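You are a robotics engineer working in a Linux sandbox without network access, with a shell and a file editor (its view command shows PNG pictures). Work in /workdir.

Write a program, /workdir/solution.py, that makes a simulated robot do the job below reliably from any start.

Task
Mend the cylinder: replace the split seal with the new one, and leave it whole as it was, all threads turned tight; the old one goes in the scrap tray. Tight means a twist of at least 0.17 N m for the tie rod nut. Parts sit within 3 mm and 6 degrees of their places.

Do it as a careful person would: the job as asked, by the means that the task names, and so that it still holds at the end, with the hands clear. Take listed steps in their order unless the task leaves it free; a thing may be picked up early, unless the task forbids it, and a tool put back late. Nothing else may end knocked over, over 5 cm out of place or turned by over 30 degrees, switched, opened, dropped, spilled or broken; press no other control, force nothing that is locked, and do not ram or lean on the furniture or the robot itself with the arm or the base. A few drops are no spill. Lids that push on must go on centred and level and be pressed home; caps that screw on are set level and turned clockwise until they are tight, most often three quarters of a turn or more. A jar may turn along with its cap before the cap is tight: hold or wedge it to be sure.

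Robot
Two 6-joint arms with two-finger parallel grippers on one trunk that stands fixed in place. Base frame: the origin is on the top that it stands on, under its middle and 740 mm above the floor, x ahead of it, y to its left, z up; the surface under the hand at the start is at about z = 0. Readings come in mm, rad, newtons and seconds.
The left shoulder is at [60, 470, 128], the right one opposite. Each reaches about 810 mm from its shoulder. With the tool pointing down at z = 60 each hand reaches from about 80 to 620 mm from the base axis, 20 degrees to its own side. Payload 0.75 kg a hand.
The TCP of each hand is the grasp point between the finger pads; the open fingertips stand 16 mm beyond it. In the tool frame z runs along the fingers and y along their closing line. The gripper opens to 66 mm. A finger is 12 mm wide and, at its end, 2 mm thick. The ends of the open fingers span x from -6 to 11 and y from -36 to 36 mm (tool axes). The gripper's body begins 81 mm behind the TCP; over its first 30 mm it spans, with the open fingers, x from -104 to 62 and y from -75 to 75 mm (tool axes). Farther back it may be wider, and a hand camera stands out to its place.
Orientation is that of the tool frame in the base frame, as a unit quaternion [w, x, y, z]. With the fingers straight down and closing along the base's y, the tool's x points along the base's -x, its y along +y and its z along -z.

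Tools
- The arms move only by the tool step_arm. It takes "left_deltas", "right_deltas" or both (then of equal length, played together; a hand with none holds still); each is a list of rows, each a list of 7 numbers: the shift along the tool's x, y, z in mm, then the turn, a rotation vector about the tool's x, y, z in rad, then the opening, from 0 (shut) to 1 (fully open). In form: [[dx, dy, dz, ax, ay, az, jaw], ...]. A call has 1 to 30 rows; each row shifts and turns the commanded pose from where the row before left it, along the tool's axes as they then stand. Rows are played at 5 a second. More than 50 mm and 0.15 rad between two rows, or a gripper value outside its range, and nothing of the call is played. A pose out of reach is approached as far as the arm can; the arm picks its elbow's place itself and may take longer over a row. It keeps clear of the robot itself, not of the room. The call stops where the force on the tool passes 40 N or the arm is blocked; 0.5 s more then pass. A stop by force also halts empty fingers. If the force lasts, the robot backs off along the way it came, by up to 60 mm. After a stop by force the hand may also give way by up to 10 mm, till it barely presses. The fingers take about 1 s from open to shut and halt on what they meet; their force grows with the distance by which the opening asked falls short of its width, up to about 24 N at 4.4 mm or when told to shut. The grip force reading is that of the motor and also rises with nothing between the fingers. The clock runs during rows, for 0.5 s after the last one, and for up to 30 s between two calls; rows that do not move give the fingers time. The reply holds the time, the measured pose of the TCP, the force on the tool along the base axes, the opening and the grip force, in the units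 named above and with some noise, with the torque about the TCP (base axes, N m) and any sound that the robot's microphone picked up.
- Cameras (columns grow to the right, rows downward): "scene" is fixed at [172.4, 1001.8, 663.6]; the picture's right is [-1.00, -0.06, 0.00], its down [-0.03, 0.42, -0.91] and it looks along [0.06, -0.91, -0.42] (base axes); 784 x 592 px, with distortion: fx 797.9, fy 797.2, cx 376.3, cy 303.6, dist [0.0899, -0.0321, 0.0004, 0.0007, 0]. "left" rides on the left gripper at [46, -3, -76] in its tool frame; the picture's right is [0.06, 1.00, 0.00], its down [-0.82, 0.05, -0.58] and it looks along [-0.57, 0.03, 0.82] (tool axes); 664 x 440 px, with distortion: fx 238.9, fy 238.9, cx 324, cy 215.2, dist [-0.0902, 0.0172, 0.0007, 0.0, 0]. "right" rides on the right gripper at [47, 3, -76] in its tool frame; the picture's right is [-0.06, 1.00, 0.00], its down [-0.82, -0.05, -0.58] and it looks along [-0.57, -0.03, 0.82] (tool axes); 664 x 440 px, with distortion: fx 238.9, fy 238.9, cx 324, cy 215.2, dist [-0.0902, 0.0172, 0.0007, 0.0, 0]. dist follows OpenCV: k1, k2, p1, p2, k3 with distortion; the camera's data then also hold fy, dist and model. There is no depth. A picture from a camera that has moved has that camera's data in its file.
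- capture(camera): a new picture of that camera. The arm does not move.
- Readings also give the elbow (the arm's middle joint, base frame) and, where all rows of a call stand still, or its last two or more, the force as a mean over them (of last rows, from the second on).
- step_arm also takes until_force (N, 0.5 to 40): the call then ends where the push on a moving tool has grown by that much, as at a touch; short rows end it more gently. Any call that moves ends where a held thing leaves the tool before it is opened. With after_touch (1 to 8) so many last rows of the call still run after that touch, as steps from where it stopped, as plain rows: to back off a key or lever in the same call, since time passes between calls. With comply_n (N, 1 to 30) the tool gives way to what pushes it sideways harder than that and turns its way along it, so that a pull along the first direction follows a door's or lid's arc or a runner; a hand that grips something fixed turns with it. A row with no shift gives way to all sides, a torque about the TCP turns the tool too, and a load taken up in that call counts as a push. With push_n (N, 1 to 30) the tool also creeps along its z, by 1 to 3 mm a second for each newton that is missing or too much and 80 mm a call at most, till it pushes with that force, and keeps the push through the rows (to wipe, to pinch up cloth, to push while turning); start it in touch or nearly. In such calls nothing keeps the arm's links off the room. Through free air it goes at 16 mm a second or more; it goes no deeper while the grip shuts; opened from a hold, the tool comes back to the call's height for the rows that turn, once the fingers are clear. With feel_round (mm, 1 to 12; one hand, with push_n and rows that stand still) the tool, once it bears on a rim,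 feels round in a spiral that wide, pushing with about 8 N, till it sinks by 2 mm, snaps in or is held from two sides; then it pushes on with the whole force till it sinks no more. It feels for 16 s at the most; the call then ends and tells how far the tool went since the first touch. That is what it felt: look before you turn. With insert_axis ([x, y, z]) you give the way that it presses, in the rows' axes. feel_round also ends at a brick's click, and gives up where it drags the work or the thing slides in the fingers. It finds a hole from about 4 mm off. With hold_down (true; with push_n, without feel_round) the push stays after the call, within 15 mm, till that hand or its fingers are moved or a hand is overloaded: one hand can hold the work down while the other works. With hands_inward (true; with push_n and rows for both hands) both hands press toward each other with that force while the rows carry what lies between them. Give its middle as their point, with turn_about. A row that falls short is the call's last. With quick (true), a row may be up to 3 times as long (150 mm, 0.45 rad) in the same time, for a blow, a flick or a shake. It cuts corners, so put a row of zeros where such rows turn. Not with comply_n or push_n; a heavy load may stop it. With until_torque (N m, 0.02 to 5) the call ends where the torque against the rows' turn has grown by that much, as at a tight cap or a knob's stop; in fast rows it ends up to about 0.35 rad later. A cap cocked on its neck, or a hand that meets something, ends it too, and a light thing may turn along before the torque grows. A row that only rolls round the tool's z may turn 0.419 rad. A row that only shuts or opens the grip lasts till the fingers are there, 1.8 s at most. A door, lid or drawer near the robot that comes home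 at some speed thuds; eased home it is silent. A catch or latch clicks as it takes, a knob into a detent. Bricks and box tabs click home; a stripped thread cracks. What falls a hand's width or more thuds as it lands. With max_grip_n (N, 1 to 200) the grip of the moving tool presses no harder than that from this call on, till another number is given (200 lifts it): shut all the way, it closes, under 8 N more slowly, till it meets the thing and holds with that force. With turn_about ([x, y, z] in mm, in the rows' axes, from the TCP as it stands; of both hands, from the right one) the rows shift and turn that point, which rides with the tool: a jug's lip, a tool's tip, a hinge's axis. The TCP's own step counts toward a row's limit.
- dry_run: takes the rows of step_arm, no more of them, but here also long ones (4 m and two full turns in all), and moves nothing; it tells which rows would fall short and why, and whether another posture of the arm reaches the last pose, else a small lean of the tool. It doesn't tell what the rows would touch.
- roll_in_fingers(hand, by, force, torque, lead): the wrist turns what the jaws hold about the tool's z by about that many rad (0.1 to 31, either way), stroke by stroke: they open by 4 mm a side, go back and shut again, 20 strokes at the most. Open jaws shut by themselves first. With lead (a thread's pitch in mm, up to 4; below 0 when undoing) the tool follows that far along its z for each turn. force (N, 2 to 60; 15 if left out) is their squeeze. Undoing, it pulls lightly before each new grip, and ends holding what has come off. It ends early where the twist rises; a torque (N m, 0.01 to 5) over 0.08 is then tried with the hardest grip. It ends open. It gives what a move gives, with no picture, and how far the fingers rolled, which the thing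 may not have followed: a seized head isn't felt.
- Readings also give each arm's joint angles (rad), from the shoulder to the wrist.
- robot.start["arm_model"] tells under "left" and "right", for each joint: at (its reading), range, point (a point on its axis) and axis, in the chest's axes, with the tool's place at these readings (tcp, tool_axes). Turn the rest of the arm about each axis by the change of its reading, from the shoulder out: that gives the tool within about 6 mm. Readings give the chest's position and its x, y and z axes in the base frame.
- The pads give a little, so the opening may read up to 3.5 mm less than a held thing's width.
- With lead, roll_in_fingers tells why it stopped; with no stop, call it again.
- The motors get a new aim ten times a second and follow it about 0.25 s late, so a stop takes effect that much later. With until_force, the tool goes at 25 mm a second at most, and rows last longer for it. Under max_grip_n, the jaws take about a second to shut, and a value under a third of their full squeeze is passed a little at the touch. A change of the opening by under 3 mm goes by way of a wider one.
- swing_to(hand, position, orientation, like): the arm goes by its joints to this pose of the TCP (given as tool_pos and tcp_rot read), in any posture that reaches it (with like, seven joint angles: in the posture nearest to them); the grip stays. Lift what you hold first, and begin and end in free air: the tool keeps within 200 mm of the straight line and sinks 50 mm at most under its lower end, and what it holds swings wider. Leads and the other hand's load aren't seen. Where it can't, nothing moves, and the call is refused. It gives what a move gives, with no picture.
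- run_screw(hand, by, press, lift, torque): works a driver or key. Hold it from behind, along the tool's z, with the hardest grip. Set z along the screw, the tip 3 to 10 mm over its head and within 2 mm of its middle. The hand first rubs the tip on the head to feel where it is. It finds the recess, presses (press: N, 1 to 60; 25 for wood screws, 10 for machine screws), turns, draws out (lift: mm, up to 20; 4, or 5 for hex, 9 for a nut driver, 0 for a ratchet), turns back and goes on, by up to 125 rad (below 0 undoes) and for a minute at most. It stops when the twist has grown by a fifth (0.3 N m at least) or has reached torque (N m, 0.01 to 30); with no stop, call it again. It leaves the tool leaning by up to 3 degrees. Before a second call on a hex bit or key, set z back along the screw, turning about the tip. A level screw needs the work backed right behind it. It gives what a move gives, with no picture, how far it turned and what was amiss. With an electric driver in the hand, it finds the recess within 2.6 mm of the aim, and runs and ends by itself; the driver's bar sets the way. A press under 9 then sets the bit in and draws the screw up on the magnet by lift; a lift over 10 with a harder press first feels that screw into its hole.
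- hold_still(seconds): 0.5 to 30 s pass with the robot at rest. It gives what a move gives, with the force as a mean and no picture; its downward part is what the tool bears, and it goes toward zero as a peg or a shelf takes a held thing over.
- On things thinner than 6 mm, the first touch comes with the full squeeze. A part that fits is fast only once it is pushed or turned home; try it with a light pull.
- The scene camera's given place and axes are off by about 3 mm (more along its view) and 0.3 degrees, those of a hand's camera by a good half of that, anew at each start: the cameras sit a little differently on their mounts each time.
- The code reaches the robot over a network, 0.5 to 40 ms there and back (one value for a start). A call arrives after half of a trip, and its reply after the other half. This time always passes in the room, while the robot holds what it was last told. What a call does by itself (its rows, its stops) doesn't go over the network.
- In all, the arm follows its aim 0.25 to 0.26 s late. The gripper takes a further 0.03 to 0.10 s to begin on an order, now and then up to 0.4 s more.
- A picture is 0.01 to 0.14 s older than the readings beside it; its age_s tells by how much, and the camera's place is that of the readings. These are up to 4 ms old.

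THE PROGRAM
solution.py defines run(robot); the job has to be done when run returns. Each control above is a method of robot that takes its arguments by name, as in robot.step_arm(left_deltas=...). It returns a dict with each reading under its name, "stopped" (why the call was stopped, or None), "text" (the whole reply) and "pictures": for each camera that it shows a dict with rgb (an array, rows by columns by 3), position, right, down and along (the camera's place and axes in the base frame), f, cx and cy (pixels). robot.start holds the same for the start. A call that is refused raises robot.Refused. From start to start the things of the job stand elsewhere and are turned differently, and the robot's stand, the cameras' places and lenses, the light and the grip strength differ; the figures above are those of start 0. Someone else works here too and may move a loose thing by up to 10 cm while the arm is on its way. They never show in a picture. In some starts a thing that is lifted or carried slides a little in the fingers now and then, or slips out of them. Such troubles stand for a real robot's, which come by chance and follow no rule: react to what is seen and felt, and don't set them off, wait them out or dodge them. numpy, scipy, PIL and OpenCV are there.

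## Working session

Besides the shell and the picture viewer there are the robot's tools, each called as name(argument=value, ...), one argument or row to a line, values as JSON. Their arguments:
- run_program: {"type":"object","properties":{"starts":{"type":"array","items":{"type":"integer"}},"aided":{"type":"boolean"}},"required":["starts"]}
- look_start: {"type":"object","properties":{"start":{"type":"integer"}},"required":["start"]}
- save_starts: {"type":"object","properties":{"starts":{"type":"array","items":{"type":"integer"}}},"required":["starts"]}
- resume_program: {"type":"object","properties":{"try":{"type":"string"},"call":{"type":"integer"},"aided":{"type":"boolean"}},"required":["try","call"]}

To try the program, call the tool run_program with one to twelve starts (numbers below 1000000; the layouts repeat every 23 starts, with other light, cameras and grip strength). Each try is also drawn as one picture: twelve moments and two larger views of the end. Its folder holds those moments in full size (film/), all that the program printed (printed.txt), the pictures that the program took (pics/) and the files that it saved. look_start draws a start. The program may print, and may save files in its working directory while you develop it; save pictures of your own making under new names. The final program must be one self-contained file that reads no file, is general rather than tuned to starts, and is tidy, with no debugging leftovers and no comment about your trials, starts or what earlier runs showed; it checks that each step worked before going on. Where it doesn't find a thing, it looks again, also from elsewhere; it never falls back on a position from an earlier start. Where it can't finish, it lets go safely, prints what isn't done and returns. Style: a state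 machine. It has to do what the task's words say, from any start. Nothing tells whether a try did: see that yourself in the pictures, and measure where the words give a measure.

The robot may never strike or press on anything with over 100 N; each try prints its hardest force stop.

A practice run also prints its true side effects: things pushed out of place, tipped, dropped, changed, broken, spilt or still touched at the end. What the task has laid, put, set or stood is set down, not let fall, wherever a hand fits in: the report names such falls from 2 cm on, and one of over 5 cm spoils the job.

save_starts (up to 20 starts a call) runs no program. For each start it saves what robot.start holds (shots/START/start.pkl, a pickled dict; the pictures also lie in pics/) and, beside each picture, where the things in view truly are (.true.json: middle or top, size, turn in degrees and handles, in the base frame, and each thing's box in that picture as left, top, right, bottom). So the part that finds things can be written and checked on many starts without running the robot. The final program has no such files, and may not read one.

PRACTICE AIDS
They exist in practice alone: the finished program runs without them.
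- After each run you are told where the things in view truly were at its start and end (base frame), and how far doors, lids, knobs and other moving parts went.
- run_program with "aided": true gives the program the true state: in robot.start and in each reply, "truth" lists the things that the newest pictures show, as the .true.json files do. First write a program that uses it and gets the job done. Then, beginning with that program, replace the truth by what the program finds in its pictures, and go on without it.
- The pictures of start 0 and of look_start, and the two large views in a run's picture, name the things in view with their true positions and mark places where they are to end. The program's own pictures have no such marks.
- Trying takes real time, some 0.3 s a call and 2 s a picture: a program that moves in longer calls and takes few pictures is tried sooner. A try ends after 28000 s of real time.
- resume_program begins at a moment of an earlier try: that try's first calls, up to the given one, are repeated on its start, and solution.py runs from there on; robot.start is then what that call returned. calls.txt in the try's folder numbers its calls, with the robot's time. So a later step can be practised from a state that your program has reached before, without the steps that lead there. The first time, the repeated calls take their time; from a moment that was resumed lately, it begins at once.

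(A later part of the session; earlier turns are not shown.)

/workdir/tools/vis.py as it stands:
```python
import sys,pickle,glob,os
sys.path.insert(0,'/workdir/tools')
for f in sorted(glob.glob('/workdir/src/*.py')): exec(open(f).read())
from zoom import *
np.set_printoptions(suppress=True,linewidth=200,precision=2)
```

```bash
cd /workdir && cat src/i_job.py
```

```text
# --------------------------------------------------------------------------------------
# The job, as a state machine
# --------------------------------------------------------------------------------------


class State(Enum):
    SURVEY = auto()     # find the cylinder, the new seal, the tray and the free room
    CHOOSE = auto()     # pick the part whose turn it is
    UNSCREW = auto()    # turn a nut off its thread
    GRIP = auto()       # take hold of a part on the cylinder
    LIFT = auto()       # lift the held part clear, and see where it is to go
    PUT_BACK = auto()   # lower it again, because the piston rod has come with it
    PARK = auto()       # set it down on the bench
    SCRAP = auto()      # lay it in the scrap tray
    FETCH = auto()      # pick a part up from the bench
    FIT = auto()        # put it on the cylinder
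    SCREW = auto()      # run a nut down to its seat
    TIGHTEN = auto()    # turn a nut tight
    SEARCH = auto()     # look for a part that is not where it was
    RECOVER = auto()    # get the hand free after a step that failed
    GIVE_UP = auto()
    FINISH = auto()
    DONE = auto()


class Job:
    SWING = 2.85                # how far the wrist turns each way in a stroke
    TIGHT, ENOUGH = 0.215, 0.3  # twists as read, with the wrist's friction: the least to accept, and the most to give
    TUG = 15.0                  # a pull that is more than the friction of the arm
    PATIENCE, STEPS = 12, 400   # the most failures with one part, and the most steps in all

    def __init__(self, robot):
        self.cell = Cell(robot)
        self.planner = Planner(self.cell)
        self.part, self.surveyed, self.failures = None, False, []
        self.distrust_grip = False

    def run(self):
        state = State.SURVEY
        for _ in range(self.STEPS):
            state = self.step(state)
            if state is State.DONE:
                return
        self.step(State.GIVE_UP)
        self.step(State.FINISH)

    def step(self, state):
        """Does the work of one state and gives the next."""
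        try:
            return getattr(self, state.name.lower())()
        except (Trouble, self.cell.robot.Refused) as trouble:
            onward = self.setback(trouble, State.RECOVER)
            return {State.GIVE_UP: State.FINISH, State.FINISH: State.DONE}.get(state, onward)

    def setback(self, what, state):
        """Notes a failure. Gives the state with which to go on, unless the part has failed too often."""
        print(f"Setback: {what}.")
        self.failures.append(self.part)
        return State.GIVE_UP if self.is_hopeless(self.part) else state

    def is_hopeless(self, part):
        return self.failures.count(part) >= self.PATIENCE

    # Finding things

    def survey(self):
        cell = self.cell
        for arm in cell.arms:
            cell.hover(arm, 400, 300)
            if not arm.calibrate(View(cell.robot.start["pictures"][arm.side])) and not arm.calibrate(arm.look()):
                raise Trouble(f"the {arm.side} camera does not show its fingers")
        views = [View(reply["pictures"]["scene"]) for reply in (cell.robot.start, cell.robot.capture(camera="scene"))]
        views = [view for view in views if cell.see_cylinder(view)][-1:]
        if not views and not any([cell.see_cylinder(arm.look()) for arm in cell.tour()]):
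            raise Trouble("the cylinder is not found")
        self.list_parts()
        views += [cell.sight(35) for _ in cell.tour()]
        if not self.see_supplies(views):
            cell.map_bench(views)
            if not any(self.see_supplies([view]) for view in self.views_around(cell.cylinder)):
                raise Trouble(f"the {'scrap tray' if cell.tray is None else 'new seal'} is not found")
        cell.map_bench(views)
        self.planner.reserve(self.old_seal, self.new_seal)
        self.surveyed = True
        return State.CHOOSE

    def see_supplies(self, views):
        """Looks for the new seal and the scrap tray, as far as they are not known. Tells whether both now are."""
        cell = self.cell
        seal = self.new_seal.where is Where.ON_BENCH or cell.see_standing(views, self.new_seal, 450)
        tray = cell.tray is not None or cell.see_tray(views, cell.cylinder, 500)
        return seal and tray

    def list_parts(self):
        cylinder = self.cell.cylinder
        self.nuts = [Part(f"{rank} nut", NUT_KIND, cylinder, TIE_RODS[corner])
                     for rank, corner in (("first", 0), ("second", 2), ("third", 1), ("fourth", 3))]
        self.head, self.barrel = Part("head", HEAD_KIND, cylinder), Part("barrel", BARREL_KIND, cylinder)
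        self.old_seal, self.new_seal = Part("split seal", OLD_SEAL_KIND, cylinder), Part("new seal", NEW_SEAL_KIND, cylinder)
        self.new_seal.where = Where.LOST
        self.cell.parts = [*self.nuts, self.head, self.barrel, self.old_seal, self.new_seal]

    def views_around(self, place):
        """Views down on the bench, from over a place and from ever farther round it."""
        for offset in (np.zeros(2), *circle(130, 4), *circle(280, 8)):
            found = self.planner.viewpoint(pose([*offset, 0]) @ place)
            if found:
                arm, tool = found
                self.cell.use(arm)
                self.cell.travel(tool)
                yield self.cell.sight(20)

    def search(self):
        cell, part = self.cell, self.part
        for view in self.views_around(part.pose):
            if apart(part.pose, part.home) < 60 and cell.see_mounted(view, part, (0, part.kind.rest, *part.kind.gates)):
                return State.CHOOSE
            if part is self.old_seal and cell.see_in_tray(view, part):
                part.where = Where.SCRAPPED
                return State.CHOOSE
            if cell.see_standing([view], part, 450):
                return State.CHOOSE
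        raise Trouble(f"the {part.name} is not found")

    # The order of the work

    def pending(self):
        """The parts that still need work, in the order of the work, each with the state that begins it."""
        work = [(part, State.SEARCH) for part in self.cell.parts if part.where is Where.LOST]
        if self.old_seal.where is Where.MOUNTED:
            work += [(part, State.UNSCREW if part.kind is NUT_KIND else State.GRIP)
                     for part in (*self.nuts, self.head, self.barrel, self.old_seal) if part.where is Where.MOUNTED]
        for part in (self.old_seal, self.new_seal, self.barrel, self.head, *self.nuts):
            if part.where in (Where.ON_BENCH, Where.HELD):
                work.append((part, State.FETCH if part.where is Where.ON_BENCH else State.LIFT))
            elif part.where is Where.MOUNTED and part.rise > 0:
                work.append((part, State.SCREW if part.kind is NUT_KIND else State.GRIP))
        return work + [(nut, State.TIGHTEN) for nut in self.nuts if not nut.tight]

    def choose(self):
        for part, state in self.pending():
            if not self.is_hopeless(part):
                self.part = part
                return state
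        return State.FINISH

    # Working at the cylinder

    def way_in(self, part, heading):
        """The tool's poses over the cylinder, and just clear of a part on it; a leaning hand comes from behind."""
        grip = part.grip(part.pose, heading)
        back = rot(Z * heading) @ X * (35 if part.kind.tilt > 0.5 else 0)
        return pose(Z * (OVER_ROD - grip[2, 3]) - back) @ grip, raised(grip, part.clear)

    def reach_in(self, part):
        """Brings the open fingers round a part on the cylinder, unless they are there."""
        cell, arm = self.cell, self.cell.arm
        heading = yaw_of(arm.tool)
        if np.linalg.norm(difference(part.grip(part.pose, heading), arm.tool)[:3]) > 8:
            grip = self.planner.removal(part)
            arm, heading = grip.arm, grip.heading
            cell.use(arm)
            arm.set_jaw(part.kind.opening)
            high, near = self.way_in(part, heading)
            cell.travel(high)
            cell.sight(20, needed=True)
            for share in (0.5, 1) if high[2, 3] - near[2, 3] > 60 else (1,):
                arm.move(between(high, near, share), 10)
                view = cell.sight(needed=True)
            if part.rise > 0:
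                self.measure(view, part)
            arm.settle(near, part.kind.pad, (0.9, 0.9, 6))
            self.descend(part.grip(part.pose, heading), part)
        arm.settle(part.grip(part.pose, heading), part.kind.pad)

    def descend(self, grip, part):
        """Lowers the open fingers round a part, and makes sure that they have not landed on something."""
        arm = self.cell.arm
        arm.move(grip, 5, touching=True)
        if arm.tool[2, 3] > grip[2, 3] + 10:
            raise Trouble(f"the fingers do not go down round the {part.name}")

    def measure(self, view, part):
        """Takes from a view how far a part stands over its seat."""
        rises = (0, THREAD / 2, THREAD) if part.kind is NUT_KIND else (part.rise,)
        if not self.cell.see_mounted(view, part, rises):
            part.where = Where.LOST
            raise Trouble(f"the {part.name} is not seen on the cylinder")

    def draw_back(self, part):
        """Takes the open fingers off a part on the cylinder. Gives the view from just over it."""
        arm = self.cell.arm
        high, near = self.way_in(part, yaw_of(arm.tool))
        arm.move(near, 6, touching=True)
        view = self.cell.sight()
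        arm.move(high, 12)
        return view

    def regrip(self, nut, twist):
        """Turns the open fingers round a nut until the wrist has a twist, and shuts them on it."""
        arm = self.cell.arm
        arm.relax(nut.grip(nut.pose, yaw_of(arm.tool)))
        arm.roll(twist - arm.twist)
        arm.set_jaw(0)
        self.check_grip(nut)

    def turn(self, nut, angle, **options):
        """Turns the gripped nut, clockwise for a positive angle. Tells how far it has gone along its thread."""
        turned = self.cell.arm.roll(angle, **options)
        self.check_grip(nut)
        return turned * PITCH / (2 * np.pi)

    def check_grip(self, nut):
        if not self.cell.holds(nut):
            nut.where = Where.LOST
            raise Trouble(f"the fingers are {self.cell.arm.opening:.0f} mm apart, not on the {nut.name}")

    def unscrew(self):
        cell, nut = self.cell, self.part
        self.reach_in(nut)
        arm, rise, nut.tight = cell.arm, nut.rise, False
        for _ in range(12):
            self.regrip(nut, self.SWING)
            rise += self.turn(nut, -2 * self.SWING)
            nut.pose = raised(nut.home, min(rise, THREAD))
            if rise > THREAD + 0.4:
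                break
            arm.set_jaw(nut.kind.opening)
        cell.take(nut)
        start = arm.tool
        arm.move(raised(start, 11), 4, touching=True)
        if arm.force[2] < -self.TUG and arm.tool[2, 3] < start[2, 3] + 7:
            arm.move(start, 4, touching=True)
            cell.let_go(Where.MOUNTED, raised(nut.home, THREAD / 2), nut.kind.opening)
            raise Trouble(f"the {nut.name} is still on its thread")
        return State.LIFT

    def grip(self):
        cell, part = self.cell, self.part
        self.reach_in(part)
        cell.sight()
        cell.arm.settle(part.grip(part.pose, yaw_of(cell.arm.tool)), part.kind.pad, (0.8, 0.8, 1.5))
        cell.take(part)
        return State.LIFT

    def lift(self):
        cell, part, arm = self.cell, self.part, self.cell.arm
        if cell.load_is_over_seat:
            heading = yaw_of(arm.tool)
            for rise in (*sorted(part.kind.gates)[:-1], part.kind.hover):
                if rise > cell.load_rise + 8:
                    arm.move(part.carried_to(raised(part.home, rise), heading), 5, touching=True)
                    view = cell.sight()
                    if part is self.old_seal and rise == part.kind.gates[1] and cell.rod_follows(view):
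                        return self.setback("the piston rod has come up with the seal", State.PUT_BACK)
        else:
            cell.rise(max(0, 40 - cell.load[2, 3]), 8)
            cell.sight()
        if self.distrust_grip:
            return State.PARK
        if part is self.old_seal:
            return State.SCRAP if self.planner.at_tray(part, arm) else State.PARK
        if self.old_seal.where is Where.MOUNTED or self.planner.fitting(part) is None:
            return State.PARK
        return State.FIT

    def put_back(self):
        cell, part, arm = self.cell, self.part, self.cell.arm
        arm.move(raised(part.taken_at, 20), 5, touching=True)
        cell.sight()
        arm.settle(raised(part.taken_at, 20), part.kind.pad, (0.5, 0.5, 3))
        arm.move(raised(part.taken_at, -5), 3, touching=True)
        if arm.tool[2, 3] > part.taken_at[2, 3] + 5:
            return self.setback("the piston rod does not go back to its seat", State.PUT_BACK)
        cell.let_go(Where.MOUNTED, part.home, part.kind.opening)
        self.draw_back(part)
        return State.CHOOSE

    def fit(self):
        cell, part, arm, kind = self.cell, self.part, self.cell.arm, self.part.kind
        heading = self.planner.fitting(part)

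        def goal(rise):
            return part.carried_to(raised(part.home, rise), None if kind is HEAD_KIND else heading)

        def passes(gate, press):
            """Lines the part up over a narrow place and lowers it through; after the last one, to its seat."""
            arm.move(goal(gate + 6), 6, touching=gate != kind.gates[0])
            cell.sight(needed=True)
            arm.settle(goal(gate + 6), part.in_hand[:3, 3], (0.6, 0.6, 3))
            if gate - 12 > kind.rest:
                arm.move(goal(gate - 12), 4, touching=True)
                if cell.load_rise > gate - 4 or gate != kind.gates[-1]:
                    return cell.load_rise < gate - 4
            arm.move(goal(kind.rest - press), 3, touching=True)
            cell.sight()
            return cell.load_rise < kind.rest + 3
        cell.travel(goal(kind.hover + 4))
        cell.sight(20, needed=True)
        if self.planner.fitting(part) is None:
            return self.setback(f"the {part.name} has swung in the fingers", State.PARK)
        for gate in kind.gates:
            if not any(passes(gate, press) for press in (4.5, 7, 9)):
                raise Trouble(f"the {part.name} sticks {cell.load_rise:.0f} mm over its seat")
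        cell.let_go(Where.MOUNTED, raised(part.home, kind.rest), kind.opening)
        if kind is not NUT_KIND:
            self.measure(self.draw_back(part), part)
            if part.rise > 0:
                return self.setback(f"the {part.name} stands {part.rise:.0f} mm over its seat", State.CHOOSE)
        return State.CHOOSE

    def screw(self):
        cell, nut = self.cell, self.part
        self.reach_in(nut)
        arm, before = cell.arm, nut.rise
        for _ in range(9):
            self.regrip(nut, -self.SWING)
            sunk = self.turn(nut, 2 * self.SWING, until_torque=0.17)
            seated = bool(arm.stopped)
            nut.pose = raised(nut.home, max(0.1, nut.rise - sunk))
            arm.set_jaw(nut.kind.opening)
            if seated:
                break
        self.measure(self.draw_back(nut), nut)
        if nut.rise > 0:
            return self.setback(f"the {nut.name} has stopped {nut.rise:.0f} mm over its seat",
                                State.SCREW if nut.rise < before - 1.5 else State.UNSCREW)
        return State.CHOOSE

    def tighten(self):
        """Turns a nut in small steps until the twist is enough or has stopped growing."""
        cell, nut = self.cell, self.part
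        self.reach_in(nut)
        arm, twists = cell.arm, []
        self.regrip(nut, -1.0)
        while arm.twist < self.SWING - 0.15 and sum(twist > 0.16 for twist in twists) < 6:
            self.turn(nut, 0.1, pause=3)
            twists.append(arm.moment @ -arm.tool[:3, 2])
            if sum(twists[-2:]) / 2 > self.ENOUGH:
                break
        nut.tight = sum(sorted(twists)[-2:]) / 2 > self.TIGHT
        arm.set_jaw(nut.kind.opening)
        self.draw_back(nut)
        if not nut.tight:
            return self.setback(f"the twist on the {nut.name} has only reached {max(twists):.2f} N m",
                                State.TIGHTEN if max(twists) > 0.16 else State.SCREW)
        return State.CHOOSE

    # Working at the bench

    def park(self):
        cell, part, arm = self.cell, self.part, self.cell.arm
        spot, heading = self.planner.parking(part)
        cell.travel(part.lowered_on(spot + Z * 25, heading))
        cell.sight()
        arm.move(part.lowered_on(spot - Z * 5, heading), 5, touching=True)
        hull = apply(cell.load, part.hull)
        if hull[:, 2].min() > 7:
            cell.fixtures.add(hull)
            raise Trouble(f"the {part.name} does not come down on the bench")
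        cell.let_go(Where.ON_BENCH, part.at_rest(cell.load), wide_opening(part))
        self.distrust_grip = False
        cell.rise(part.clear + 25)
        if not cell.see_standing([cell.sight()], part, 60):
            part.where = Where.LOST
        return State.CHOOSE

    def scrap(self):
        cell, seal, arm = self.cell, self.part, self.cell.arm
        grip = self.planner.at_tray(seal, arm)

        def goal(height):
            return seal.lowered_on(cell.tray[:3, 3] + Z * (TRAY_FLOOR + height), grip.heading, grip.tilt)
        cell.travel(goal(40))
        if not cell.tray_is_there(cell.sight()):
            if not any(cell.see_tray([view], cell.tray, 200) for view in self.views_around(cell.tray)):
                raise Trouble("the scrap tray is not found")
            return self.setback("the scrap tray has been moved", State.LIFT)
        arm.move(goal(1), 5, touching=True)
        cell.let_go(Where.SCRAPPED, cell.load, FULL_OPENING)
        cell.rise(45)
        if not cell.see_in_tray(cell.sight(), seal):
            seal.where = Where.LOST
        return State.CHOOSE

    def fetch(self):
        cell, part = self.cell, self.part
        grip = self.planner.fetching(part, part.pose) or self.planner.shifting(part)
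        if not grip:
            part.where = Where.LOST
            raise Trouble(f"neither hand can get at the {part.name}")
        arm, planned, pad = grip.arm, part.pose, part.hold(part.pose)[1]

        def goal(height):
            turned = wrapped(azimuth(part.pose) - azimuth(planned)) if lying(planned) else 0
            return raised(part.grip(part.pose, grip.heading + turned, grip.tilt), height)
        cell.use(arm)
        arm.set_jaw(wide_opening(part))
        for approach, height in ((cell.travel, part.clear + 35), (lambda tool: arm.move(tool, 8), part.clear)):
            approach(goal(height))
            if not cell.see_standing([cell.sight()], part, 130):
                part.where = Where.LOST
            if part.where is Where.LOST or apart(part.pose, planned) > 12 or part.pose[:3, 2] @ planned[:3, 2] < 0.95:
                return self.setback(f"the {part.name} is not as it was last seen", State.CHOOSE)
        arm.settle(goal(part.clear), pad, (0.9, 0.9, 6))
        self.descend(goal(0), part)
        arm.settle(goal(0), pad, (0.7, 0.7, 2))
        cell.take(part)
        return State.LIFT

    # Ending

    def recover(self):
        cell, part, arm = self.cell, self.part, self.cell.arm
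        if not self.surveyed:
            return State.SURVEY
        arm.relax()
        self.distrust_grip = bool(cell.held) and cell.holds(part)
        if self.distrust_grip:
            return State.LIFT
        if cell.held:
            cell.lose()
        arm.set_jaw(max(arm.jaw, part.kind.opening))
        height = OVER_ROD if apart(arm.tool, cell.cylinder) < 50 else 70
        arm.move(raised(arm.tool, max(0, height - arm.tool[2, 3])), 8, touching=True)
        return State.CHOOSE

    def give_up(self):
        """Frees the hand. The rest of the job goes on only if it is the split seal that could not be scrapped."""
        cell, part = self.cell, self.part
        if cell.held and cell.holds(part) and not (cell.load_is_over_seat and cell.load_rise < part.kind.gates[0]):
            self.park()
        elif cell.held:
            cell.lose()
        elif part:
            cell.arm.set_jaw(max(cell.arm.jaw, part.kind.opening))
        if part and part is self.old_seal and apart(part.pose, part.home) > 60:
            return State.CHOOSE
        return State.FINISH

    def finish(self):
        if not self.surveyed:
            print("Not done: the cylinder has not been touched.")
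            return State.DONE
        work = dict(reversed(self.pending()))
        if work:
            print("Not done: " + ", ".join(f"{part.name} ({state.name.lower()})" for part, state in work.items()))
        else:
            print("The cylinder has its new seal and is whole and tight; the split seal is in the scrap tray.")
        for arm in self.cell.arms:
            self.cell.withdraw(arm)
        return State.DONE


def run(robot):
    Job(robot).run()
```

```bash
cd /workdir && cat dev/hook.py dev/stress.py && cat tools/ov.py && cat tools/mock.py
```

```text
import pickle, os, sys, time, types, io
np.set_printoptions(suppress=True,linewidth=220,precision=1)
LOG=open('log.txt','w',buffering=1)
def log(*a): print(*a,file=LOG)
DEG=np.array([1,1,1,57.3,57.3,57.3])
RESUME=None
class Spy:
    def __init__(s,robot,n=0): s.r=robot; s.n=n; s.start=robot.start; s.Refused=robot.Refused; s.truth=robot.start.get('truth'); s.t=0; s.calls=open('replies.txt','w',buffering=1); s.pic=None
    def __getattr__(s,k):
        if k.startswith('__'): raise AttributeError(k)
        def f(**kw):
            s.n+=1; r=getattr(s.r,k)(**kw)
            if k=='capture': s.truth=r.get('truth'); s.pic=r['pictures'][kw['camera']]
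            s.t=r.get('time_s',s.t); side='left' if 'left_deltas' in kw or kw.get('hand')=='left' else 'right'
            extra=[l for l in r['text'].split('\n') if not l.startswith(('left_','right_','chest','time_s','left joints','right joints','stops so far'))]
            if k!='capture' and extra: log('   !',s.n,[e[:150] for e in extra])
            print(s.n,s.t,k,{a:(b if not a.endswith('deltas') else len(b)) for a,b in kw.items()},side,*([r.get(side+x) for x in ('_tool_pos','_ft_force','_moment','_width','_grasp_force')] if k!='capture' else []),file=s.calls)
            return r
        return f
    def true(s,name,near=None):
        L=[t for t in s.truth or [] if name in t['name'] and 'centre' in t]
        if near is not None: L=sorted(L,key=lambda t:np.linalg.norm(np.array(t['centre'])-near))[:1]
        return [(t['centre'][:2],t['foot_top_z'],t['yaw'],t['tilt']) for t in L]
KINDS={k:v for k,v in list(globals().items()) if k.endswith('_KIND')}
def register():
    G=register.__globals__
    class M(types.ModuleType):
        def __getattr__(s,k):
            try: return G[k]
            except KeyError: raise AttributeError(k)
    sys.modules[G['__name__']]=M(G['__name__'])
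class P(pickle.Pickler):
    def persistent_id(s,o):
        if isinstance(o,Spy): return 'robot'
        if isinstance(o,Kind): return next(k for k,v in KINDS.items() if v is o)
        if isinstance(o,Enum): return f'{type(o).__name__}.{o.name}'
class U(pickle.Unpickler):
    def persistent_load(s,k): return R if k=='robot' else eval(k)
    def find_class(s,m,n): return globals()[n] if n in ('Job','Cell','Planner','Part','Arm','Chain','PoseError','Room') else super().find_class(m,n)
def dump(o,name):
    import gzip
    with gzip.open(name,'wb',1) as f: P(f).dump(o)
def undump(name):
    import gzip
    return U(gzip.open(name,'rb')).load()
def tname(p): return p.name if p.kind is not NUT_KIND else 'nut'
def wrap(cls,name):
    def deco(f):
        old=getattr(cls,name); setattr(cls,name,lambda *a,**k: f(old,*a,**k))
    return deco
def shift(cell): return getattr(cell,'shift',np.zeros(3))
def world(cell,T): return np.r_[T[:3,3]+shift(cell),np.degrees([yaw_of(T),lean_of(T)])]
@wrap(Job,'step')
def _(old,job,state):
    for a in job.cell.arms: a.reply=None
    job.cell.fixtures.field=None
    dump((job,state),f'state{R.n}.pkl') if state is not State.CHOOSE else None
    if state is not State.CHOOSE: log(f'== {state.name} {job.part and job.part.name} call {R.n} t {R.t} cpu {time.process_time():.0f}')
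    n=len(job.failures); new=old(job,state)
    if len(job.failures)>n: log('   FAILED ->',new.name)
    return new
_print=print
def print(*a,**k):
    if 'file' not in k: _print('   PRINT',*a,file=LOG)
    _print(*a,**k)
@wrap(Cell,'see_cylinder')
def _(old,cell,view):
    ok=old(cell,view); t=R.true('piston rod')
    if ok and t: cell.shift=np.r_[np.array(t[0][0])-cell.cylinder[:2,3],0]
    log('  cylinder',ok and cell.cylinder[:3,3],ok and np.degrees(yaw_of(cell.cylinder)),t); return ok
FITS=[]
_Fit=Fit.__init__
def _init(s,*a,**k): _Fit(s,*a,**k); FITS.append(s)
Fit.__init__=_init
def fits():
    r=' '.join(f'{f.support:.2f}/{f.count}' for f in FITS) if len(FITS)<5 else ' '.join(f'{f.support*100:.0f}' for f in FITS[:-1])+f' {FITS[-1].support:.2f}/{FITS[-1].count}'; FITS.clear(); return r
@wrap(Cell,'sight')
def _(old,cell,*a,**k):
    t=cell.arm.tool; FITS.clear(); p=cell.held; h=p and p.in_hand
    try: return old(cell,*a,**k)
    finally:
        a_=cell.arm
        log('  sight',R.n,a_.side[0],fits(),'fix',difference(a_.tool,t)*DEG,'at',a_.tool[:3,3]+shift(cell),*(('load',world(cell,cell.load),'slid',difference(p.in_hand,h)*DEG,R.true(tname(p),cell.load[:3,3])) if p else ()))
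        pic=dict(R.pic); pic['rgb']=cv2.imencode('.png',np.asarray(pic['rgb']))[1]
        pickle.dump((pic,a_.tool@a_.mount,a_.tool,a_.opening,cell.cylinder,[(q.name,q.where.name,q.pose if q is not p else cell.load) for q in cell.parts],R.truth),open(f'view{R.n}.pkl','wb'))
@wrap(Cell,'see_standing')
def _(old,cell,views,part,reach):
    FITS.clear(); ok=old(cell,views,part,reach); log('  standing',part.name,ok,fits(),world(cell,part.pose),R.true(tname(part),part.pose[:3,3]),part.port); return ok
@wrap(Cell,'see_mounted')
def _(old,cell,view,part,*a):
    FITS.clear(); r=old(cell,view,part,*a); FF=FITS[:]; log('  mounted',part.name,fits(),r,'rise %.1f'%part.rise,difference(max(FF,key=lambda f:f.support).pose,part.home)*DEG,R.true(tname(part),part.home[:3,3]),R.true('piston rod')); return r
@wrap(Cell,'see_tray')
def _(old,cell,*a):
    ok=old(cell,*a); log('  tray',ok,ok and world(cell,cell.tray),R.true('tray')); return ok
@wrap(Cell,'see_in_tray')
def _(old,cell,*a):
    FITS.clear(); ok=old(cell,*a); log('  in tray',ok,fits(),R.true('split'),R.true('tray')); return ok
@wrap(Cell,'travel')
def _(old,cell,goal):
    n=R.n; old(cell,goal); log('  travel',cell.arm.side[0],n,R.n,goal[:3,3]+shift(cell),'heading %.0f'%np.degrees(yaw_of(goal)),'q',np.round(cell.arm.angles,2).tolist(),'miss',difference(cell.arm.tool,goal)[:3])
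@wrap(Arm,'settle')
def _(old,arm,goal,point=(0,0,0),*a,**k):
    n=R.n; ok=old(arm,goal,point,*a,**k); log('  settle',ok,R.n-n,difference(arm.tool@pose(point),goal@pose(point))*DEG); return ok
@wrap(Arm,'move')
def _(old,arm,goal,*a,**k):
    try: old(arm,goal,*a,**k)
    finally:
        if k.get('touching'): log('  move',R.n,'z %.1f'%goal[2,3],'miss',difference(arm.tool,goal)*DEG,'F',arm.force)
@wrap(Arm,'roll')
def _(old,arm,angle,*a,**k):
    r=old(arm,angle,*a,**k)
    if arm.jaw==0: log('  roll',R.n,'%.2f %.2f M %.2f w %.1f g %.1f'%(angle,r,arm.moment[2],arm.opening,arm.grip_force),arm.tool[:3,3])
    return r
@wrap(Cell,'take')
def _(old,cell,part):
    try: old(cell,part)
    finally: log('  take',R.n,cell.arm.opening,cell.arm.grip_force,part.in_hand is not None and apply(part.in_hand,Z*part.kind.contact))
Job.distrust_grip=False
def run(robot):
    global R
    register()
    if 'arm_model' in robot.start:
        R=Spy(robot); Job(R).run()
    else:
        name,n=open('/workdir/dev/resume.txt').read().split(); R=Spy(robot,int(n)); job,state=undump(f'/workdir/runs/{name}/state{n}.pkl')
        for _ in range(job.STEPS):
            state=job.step(state)
            if state is State.DONE: break
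    log('END',R.n,R.t,time.process_time())
S=int(os.getcwd().split('start')[-1]); RNG=np.random.default_rng(S+1000*int(os.getcwd().split('/')[-1][:3]))
class D: left=None; cell=None; open_rows=0; n=0; done={}
CHANCE={'nut':.15,'other':.75}; MOST=2
@wrap(Cell,'take')
def _(old,cell,part):
    old(cell,part); D.cell=cell; key=(part.name,apart(part.pose,part.home)<12); D.key=key
    D.left=RNG.uniform(30,280) if RNG.random()<CHANCE['nut' if part.kind is NUT_KIND else 'other'] and D.done.get(key,0)<MOST and not fallen(part.pose) else None
@wrap(Arm,'rows')
def _(old,arm,commands):
    rows=old(arm,commands)
    for r in rows[len(rows)-D.open_rows:]: r[6]=min(1,(arm.opening+9)/66)
    return rows
@wrap(Arm,'play')
def _(old,arm,path,*a,**k):
    cell=D.cell
    if D.left is None or not cell.held: return old(arm,path,*a,**k)
    P=np.array([arm.tool_at(q)[:3,3] for q in (arm.angles,*path)]); d=np.cumsum(np.linalg.norm(np.diff(P,axis=0),axis=1))
    if d[-1]<D.left: D.left-=d[-1]; return old(arm,path,*a,**k)
    i=int(np.searchsorted(d,D.left)); path=(path+path[-1:]*2)[:min(30,i+3)]; D.left=None; D.open_rows=3; part=cell.held; D.done[D.key]=D.done.get(D.key,0)+1
    try: old(arm,path,*a,**k)
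    finally: D.open_rows=0
    arm.set_jaw(0); R.hold_still(seconds=1.5); R.capture(camera='scene')
    log('#### DROP',R.n,part.name,'off' if D.key[1] else 'on','from',(cell.load[:3,3]-cell.cylinder[:3,3]).round(),'truth',R.true(tname(part),cell.load[:3,3]*[1,1,0]),'cyl',cell.cylinder[:2,3]+shift(cell)[:2])
    raise Trouble('dropped')
@wrap(Job,'step')
def _(old,job,state):
    if state in (State.SCREW,State.TIGHTEN) and len([n for n in job.nuts if n.where is Where.MOUNTED])>=1: log('#### REACHED NUTS'); return State.DONE
    return old(job,state)
from vis import *
def load(run,n):
    pic,cam,tool,op,C,parts,truth=pickle.load(open(f'/workdir/runs/{run}/view{n}.pkl','rb'))
    pic['rgb']=cv2.imdecode(pic['rgb'],1)
    v=View(pic); v.camera=cam; Fingers(op).hide(v,tool); return v,tool,C,parts,truth
def draw(v,bodies,box=(0,0,664,440),sc=1,gamma=.7):
    d=[(v.project(apply(T,visible_edges(v,S,T,[b for b in bodies if b[0] is not S])[:,:3])),c) for (S,T),c in zip(bodies,[(0,0,255),(0,255,0),(255,0,255),(255,255,0)]*3)]
    return zoom(v.rgb,box,sc,gamma,0,d)
if __name__=='__main__':
    ims=[]
    for a in sys.argv[2:]:
        if '_' in a: run=a; continue
        v=load(run,a)[0]; ims.append(cv2.putText(zoom(v.rgb,(0,0,664,440),float(sys.argv[1]),.7,0),a,(5,15),0,.5,(0,255,255)))
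    tile(ims,2 if len(ims)<5 else 3,'/workdir/v/a.png')
"""Kinematic mock: runs the state machine from survey checkpoints without vision or physics."""
import sys,glob,pickle,gzip,time,os
os.environ['OMP_NUM_THREADS']=os.environ['OPENBLAS_NUM_THREADS']='1'
for f in sorted(glob.glob('/workdir/src/*.py')): exec(compile(open(f).read(),f,'exec'))
cv2.setNumThreads(1)
np.set_printoptions(suppress=True,linewidth=200,precision=2)
class Rb:
    class Refused(Exception): pass
class U(pickle.Unpickler):
    def persistent_load(s,k): return Rb if k=='robot' else eval(k)
    def find_class(s,m,n): return globals()[n] if n in ('Job','Cell','Planner','Part','Arm','Chain','PoseError','Room') else super().find_class(m,n)
def undump(name): return U(gzip.open(name,'rb')).load()
class G: job=None; rng=None; mover=0; notes=[]; worst=99; paths=[]; out=[]
def links(arm,q):
    c=arm.chain; T=np.eye(4); P=[]
    for axis,point,turn in zip(c.axes,c.points,q-c.rest):
        P.append(apply(T,point)); R=rot(axis*turn); T=T@pose(point-R@point,R)
    return np.array(P)
def play(s,path,touching=False,**o):
    room=G.job.cell.room(); room.heights[:90,:120]=0; room.heights[:90,240:]=0
    for q in path[::3]:
        P=links(s,q); pts=np.linspace(P[2],P[4],12)-Z*35; g=room.clearance(pts)-30
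        if g<G.worst: G.worst=g; G.where=(s.side,s.tool_at(q)[:3,3].round(),G.state)
        G.elbow=min(G.elbow,q[2])
    s.angles=path[-1]
Arm.play=play; Arm.relax=lambda s,g=None:None
def set_jaw(s,w,**o):
    s.jaw=min(w,66); s.opening=s.jaw if w else G.job.part.kind.width
Arm.set_jaw=set_jaw
def roll(s,a,pause=0,**o):
    s.angles=s.angles+np.r_[0,0,0,0,0,a*s.sense]; s.stopped=None; s.moment=np.array([0,0,.32])
    if o.get('until_torque') and G.job.part.rise<1.2: s.stopped='torque'
    return abs(a)
Arm.roll=roll
def settle(s,goal,*a,**k): s.angles=s.angles_for(goal,s.angles); return True
Arm.settle=settle
Cell.sight=lambda s,*a,**k:None
Cell.tray_is_there=lambda *a:True; Cell.see_in_tray=lambda *a:True
def see_mounted(s,v,p,rises):
    p.pose=raised(p.home,p.rise*(p.rise>2.5)); return True
Cell.see_mounted=see_mounted; Cell.rod_follows=lambda *a:False; Job.distrust_grip=False
def see_standing(s,views,part,reach):
    part.where=Where.ON_BENCH
    if G.state=='FETCH' and G.mover and G.rng.random()<.25:
        G.mover-=1; room=s.room(part); r=np.linalg.norm(part.kind.corners,axis=1).max()
        for _ in range(50):
            T=pose([*(unit(G.rng.normal(size=2))*G.rng.uniform(40,100)),0])@part.pose
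            if room.clearance(T[None,:3,3])>r+12 and T[0,3]>40: part.pose=T; G.out.append(f'moved {part.name} {T[:2,3].round()}'); break
    if G.state=='FETCH' and part.kind is NUT_KIND and G.fall and part.name not in G.fell:
        G.fell.add(part.name); room=s.room(part)
        for _ in range(200):
            T=pose([*(unit(G.rng.normal(size=2))*G.rng.uniform(10,60)),0])@part.pose if G.fall==1 else pose([*(unit(G.rng.normal(size=2))*G.rng.uniform(50,140)),0])@s.cylinder
            if room.clearance(T[None,:3,3]+Z*15)>13 and T[0,3]>40:
                part.pose=part.at_rest(pose(T[:3,3],rot(Z*G.rng.uniform(0,6.3))@rot(Y*G.rng.choice([1.57,1.57,1.57,3.1,0]))),s.ground(T)); G.out.append(f'FELL {part.name} {(part.middle[:3,3]-s.cylinder[:3,3]).round()} lean {lean_of(part.pose):.1f} az {np.degrees(azimuth(part.pose)):.0f}'); break
    return True
Cell.see_standing=see_standing
_step=Job.step
def step(job,state):
    G.state=state.name; new=_step(job,state); c=job.cell
    if state.name in ('PARK','SCRAP','FETCH','GRIP','FIT') and (G.verbose or job.part.kind.tilt>.5 and not G.fall or job.part.name in G.fell): G.out.append(f'{state.name} {job.part.name} {c.arm.side[0]} {c.arm.tool[:2,3].round()} h{np.degrees(yaw_of(c.arm.tool)):.0f} t{np.pi-lean_of(c.arm.tool):.1f}'+(f' q{c.arm.angles}' if G.verbose else ''))
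    G.steps+=1; return new
Job.step=step
def print(*a): G.notes.append(' '.join(map(str,a)))
import builtins; say=builtins.print
def load(k):
    job=undump(glob.glob(f'/workdir/runs/018_start{k}/surveyed.pkl')[0] if k!=0 else '/workdir/runs/017_start0/state17.pkl')[0]
    f=job.cell.fixtures; f.heights[f.mask(column(circle(62),0))]=0; f.lean_back()
    for h in (*MAST_HULLS,*(apply(job.cell.cylinder,h) for h in FIXED_HULLS)): f.add(h)
    return job
def trial(k,seed=None,verbose=False,mover=0,fall=0):
    G.fall=fall; G.fell=set()
    job=G.job=load(k); G.rng=rng=np.random.default_rng(seed); G.notes=[]; G.out=[]; G.worst=99; G.where=None; G.elbow=9; G.steps=0; G.verbose=verbose; G.mover=mover; c=job.cell
    fresh=Job.__new__(Job); G.state='SURVEY'
    if seed:
        job.new_seal.where=Where.SCRAPPED; c.tray=None; room=c.room()
        while True:
            a=rng.uniform(-2.2,-.9); T=pose(c.cylinder[:3,3]+rng.uniform(140,300)*np.array([np.cos(a),np.sin(a),0]),rot(Z*rng.uniform(0,3.14)))
            if room.clearance(apply(T,np.mgrid[-66:67:11,-56:57:14,0:1].reshape(3,-1).T))>6: break
        c.tray=T; room=c.room()
        while True:
            a=rng.uniform(0,6.28); T=pose(c.cylinder[:3,3]+rng.uniform(100,200)*np.array([np.cos(a),np.sin(a),0]))
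            if room.clearance(T[None,:3,3])>36 and T[0,3]>50: break
        job.new_seal.pose=T; job.new_seal.where=Where.ON_BENCH
    head=f'{k}/{seed} cyl {c.cylinder[:2,3].round()} tray {c.tray[:2,3].round()} seal {job.new_seal.pose[:2,3].round()}'
    t=time.process_time()
    job.planner.reserve(job.old_seal,job.new_seal); state=State.CHOOSE
    for _ in range(job.STEPS):
        state=job.step(state)
        if state is State.DONE: break
    G.notes=[n for n in G.notes if 'last seen' not in n]; ok=len(G.notes)==1 and G.notes[0].startswith('The cyl')
    say('OK ' if ok else 'BAD',head,'steps',G.steps,'link %.0f'%G.worst,G.where if G.worst<15 else '','elbow %.2f'%G.elbow,'cpu %.0f'%(time.process_time()-t),flush=True)
    if not ok: say('   ',[n[:90] for n in G.notes[:2]+G.notes[-1:]])
    if verbose: say('\n'.join(G.out))
    elif not ok or G.steps>73: say('   ','; '.join(G.out[:40]))
    return job
def draw(job,name,extra=()):
    r=job.cell.room(); im=cv2.applyColorMap(np.uint8(np.sqrt(r.heights/440)*255),cv2.COLORMAP_JET); im[r.heights==0]=255
    for p in extra:
        i,j=r.cells(p).T; im[i.clip(0,219),j.clip(0,359)]=0
    return cv2.putText(im[::-1,::-1].copy(),name,(5,15),0,.5,(255,255,255))
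ALL=[0,*range(24,35)]
if __name__=='__main__':
    for a in sys.argv[1:]:
        k,*s=a.split('/'); v=k.endswith('v'); trial(int(k.rstrip('v')),int(s[0]) if s else None,v,int(s[1]) if len(s)>1 else 0,int(s[2]) if len(s)>2 else 0)
```

```bash
cd /workdir && grep -n "Setback\|DROP\|==" runs/025_start96/log.txt | cut -c1-200 | tail -70
```

```text
214:== GRIP barrel call 347 t 668.5 cpu 156
226:== LIFT barrel call 361 t 689.6 cpu 159
233:== PARK barrel call 367 t 699.8 cpu 160
239:== GRIP split seal call 374 t 718.4 cpu 167
250:== LIFT split seal call 387 t 741.6 cpu 170
257:== SCRAP split seal call 393 t 751.4 cpu 172
263:== FETCH new seal call 400 t 764.4 cpu 175
271:   PRINT Setback: the fingers do not go down round the new seal.
273:== RECOVER new seal call 406 t 775.9 cpu 177
275:== FETCH new seal call 409 t 779.1 cpu 177
283:   PRINT Setback: the fingers do not go down round the new seal.
285:== RECOVER new seal call 415 t 786.0 cpu 179
287:== FETCH new seal call 418 t 789.2 cpu 179
295:   PRINT Setback: the fingers do not go down round the new seal.
297:== RECOVER new seal call 424 t 795.7 cpu 180
299:== FETCH new seal call 427 t 798.9 cpu 180
307:   PRINT Setback: the fingers do not go down round the new seal.
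309:== RECOVER new seal call 434 t 806.7 cpu 182
311:== FETCH new seal call 437 t 809.8 cpu 182
321:== LIFT new seal call 447 t 820.6 cpu 184
323:== FIT new seal call 449 t 822.5 cpu 184
325:#### DROP 453 new seal on from [  67. -158.  158.] truth [([310.0, -158.0], [0.0, 14.0], -177.0, 0)] cyl [243.   0.]
326:   PRINT Setback: dropped.
328:== RECOVER new seal call 453 t 829.3 cpu 185
330:== SEARCH new seal call 458 t 833.9 cpu 185
334:== FETCH new seal call 460 t 838.7 cpu 186
344:== LIFT new seal call 475 t 861.9 cpu 189
346:== FIT new seal call 477 t 863.6 cpu 189
348:#### DROP 481 new seal on from [  65. -157.  190.] truth [([315.0, -155.0], [0.0, 14.0], 180.0, 0)] cyl [243.   0.]
349:   PRINT Setback: dropped.
351:== RECOVER new seal call 481 t 871.0 cpu 190
353:== SEARCH new seal call 486 t 875.5 cpu 190
357:== FETCH new seal call 488 t 880.0 cpu 191
367:== LIFT new seal call 501 t 899.9 cpu 193
369:== FIT new seal call 503 t 901.6 cpu 193
388:== FETCH barrel call 531 t 939.2 cpu 197
398:== LIFT barrel call 543 t 962.5 cpu 200
400:== FIT barrel call 545 t 964.5 cpu 201
402:#### DROP 549 barrel on from [-48.   2. 198.] truth [([151.0, -73.0], [-10.0, 66.0], -143.0, 90)] cyl [243.   0.]
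403:   PRINT Setback: dropped.
405:== RECOVER barrel call 549 t 974.7 cpu 202
407:== SEARCH barrel call 554 t 979.3 cpu 202
416:== GRIP barrel call 559 t 992.3 cpu 206
422:   PRINT Setback: the barrel is not seen on the cylinder.
424:== RECOVER barrel call 565 t 1003.9 cpu 207
426:== SEARCH barrel call 568 t 1007.6 cpu 207
475:   PRINT Setback: the barrel is not found.
477:== RECOVER barrel call 594 t 1075.0 cpu 235
479:== SEARCH barrel call 597 t 1079.4 cpu 236
528:   PRINT Setback: the barrel is not found.
530:== RECOVER barrel call 623 t 1141.6 cpu 260
532:== SEARCH barrel call 626 t 1145.3 cpu 260
581:   PRINT Setback: the barrel is not found.
583:== RECOVER barrel call 652 t 1204.9 cpu 282
585:== SEARCH barrel call 655 t 1208.8 cpu 282
634:   PRINT Setback: the barrel is not found.
636:== RECOVER barrel call 681 t 1268.3 cpu 304
638:== SEARCH barrel call 684 t 1272.6 cpu 304
687:   PRINT Setback: the barrel is not found.
689:== RECOVER barrel call 710 t 1330.9 cpu 324
691:== SEARCH barrel call 713 t 1334.6 cpu 324
740:   PRINT Setback: the barrel is not found.
742:== RECOVER barrel call 739 t 1392.8 cpu 345
744:== SEARCH barrel call 742 t 1396.8 cpu 345
793:   PRINT Setback: the barrel is not found.
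795:== RECOVER barrel call 768 t 1455.1 cpu 365
797:== SEARCH barrel call 771 t 1459.0 cpu 365
846:   PRINT Setback: the barrel is not found.
848:== GIVE_UP barrel call 797 t 1516.5 cpu 385
849:== FINISH barrel call 798 t 1518.9 cpu 385
```

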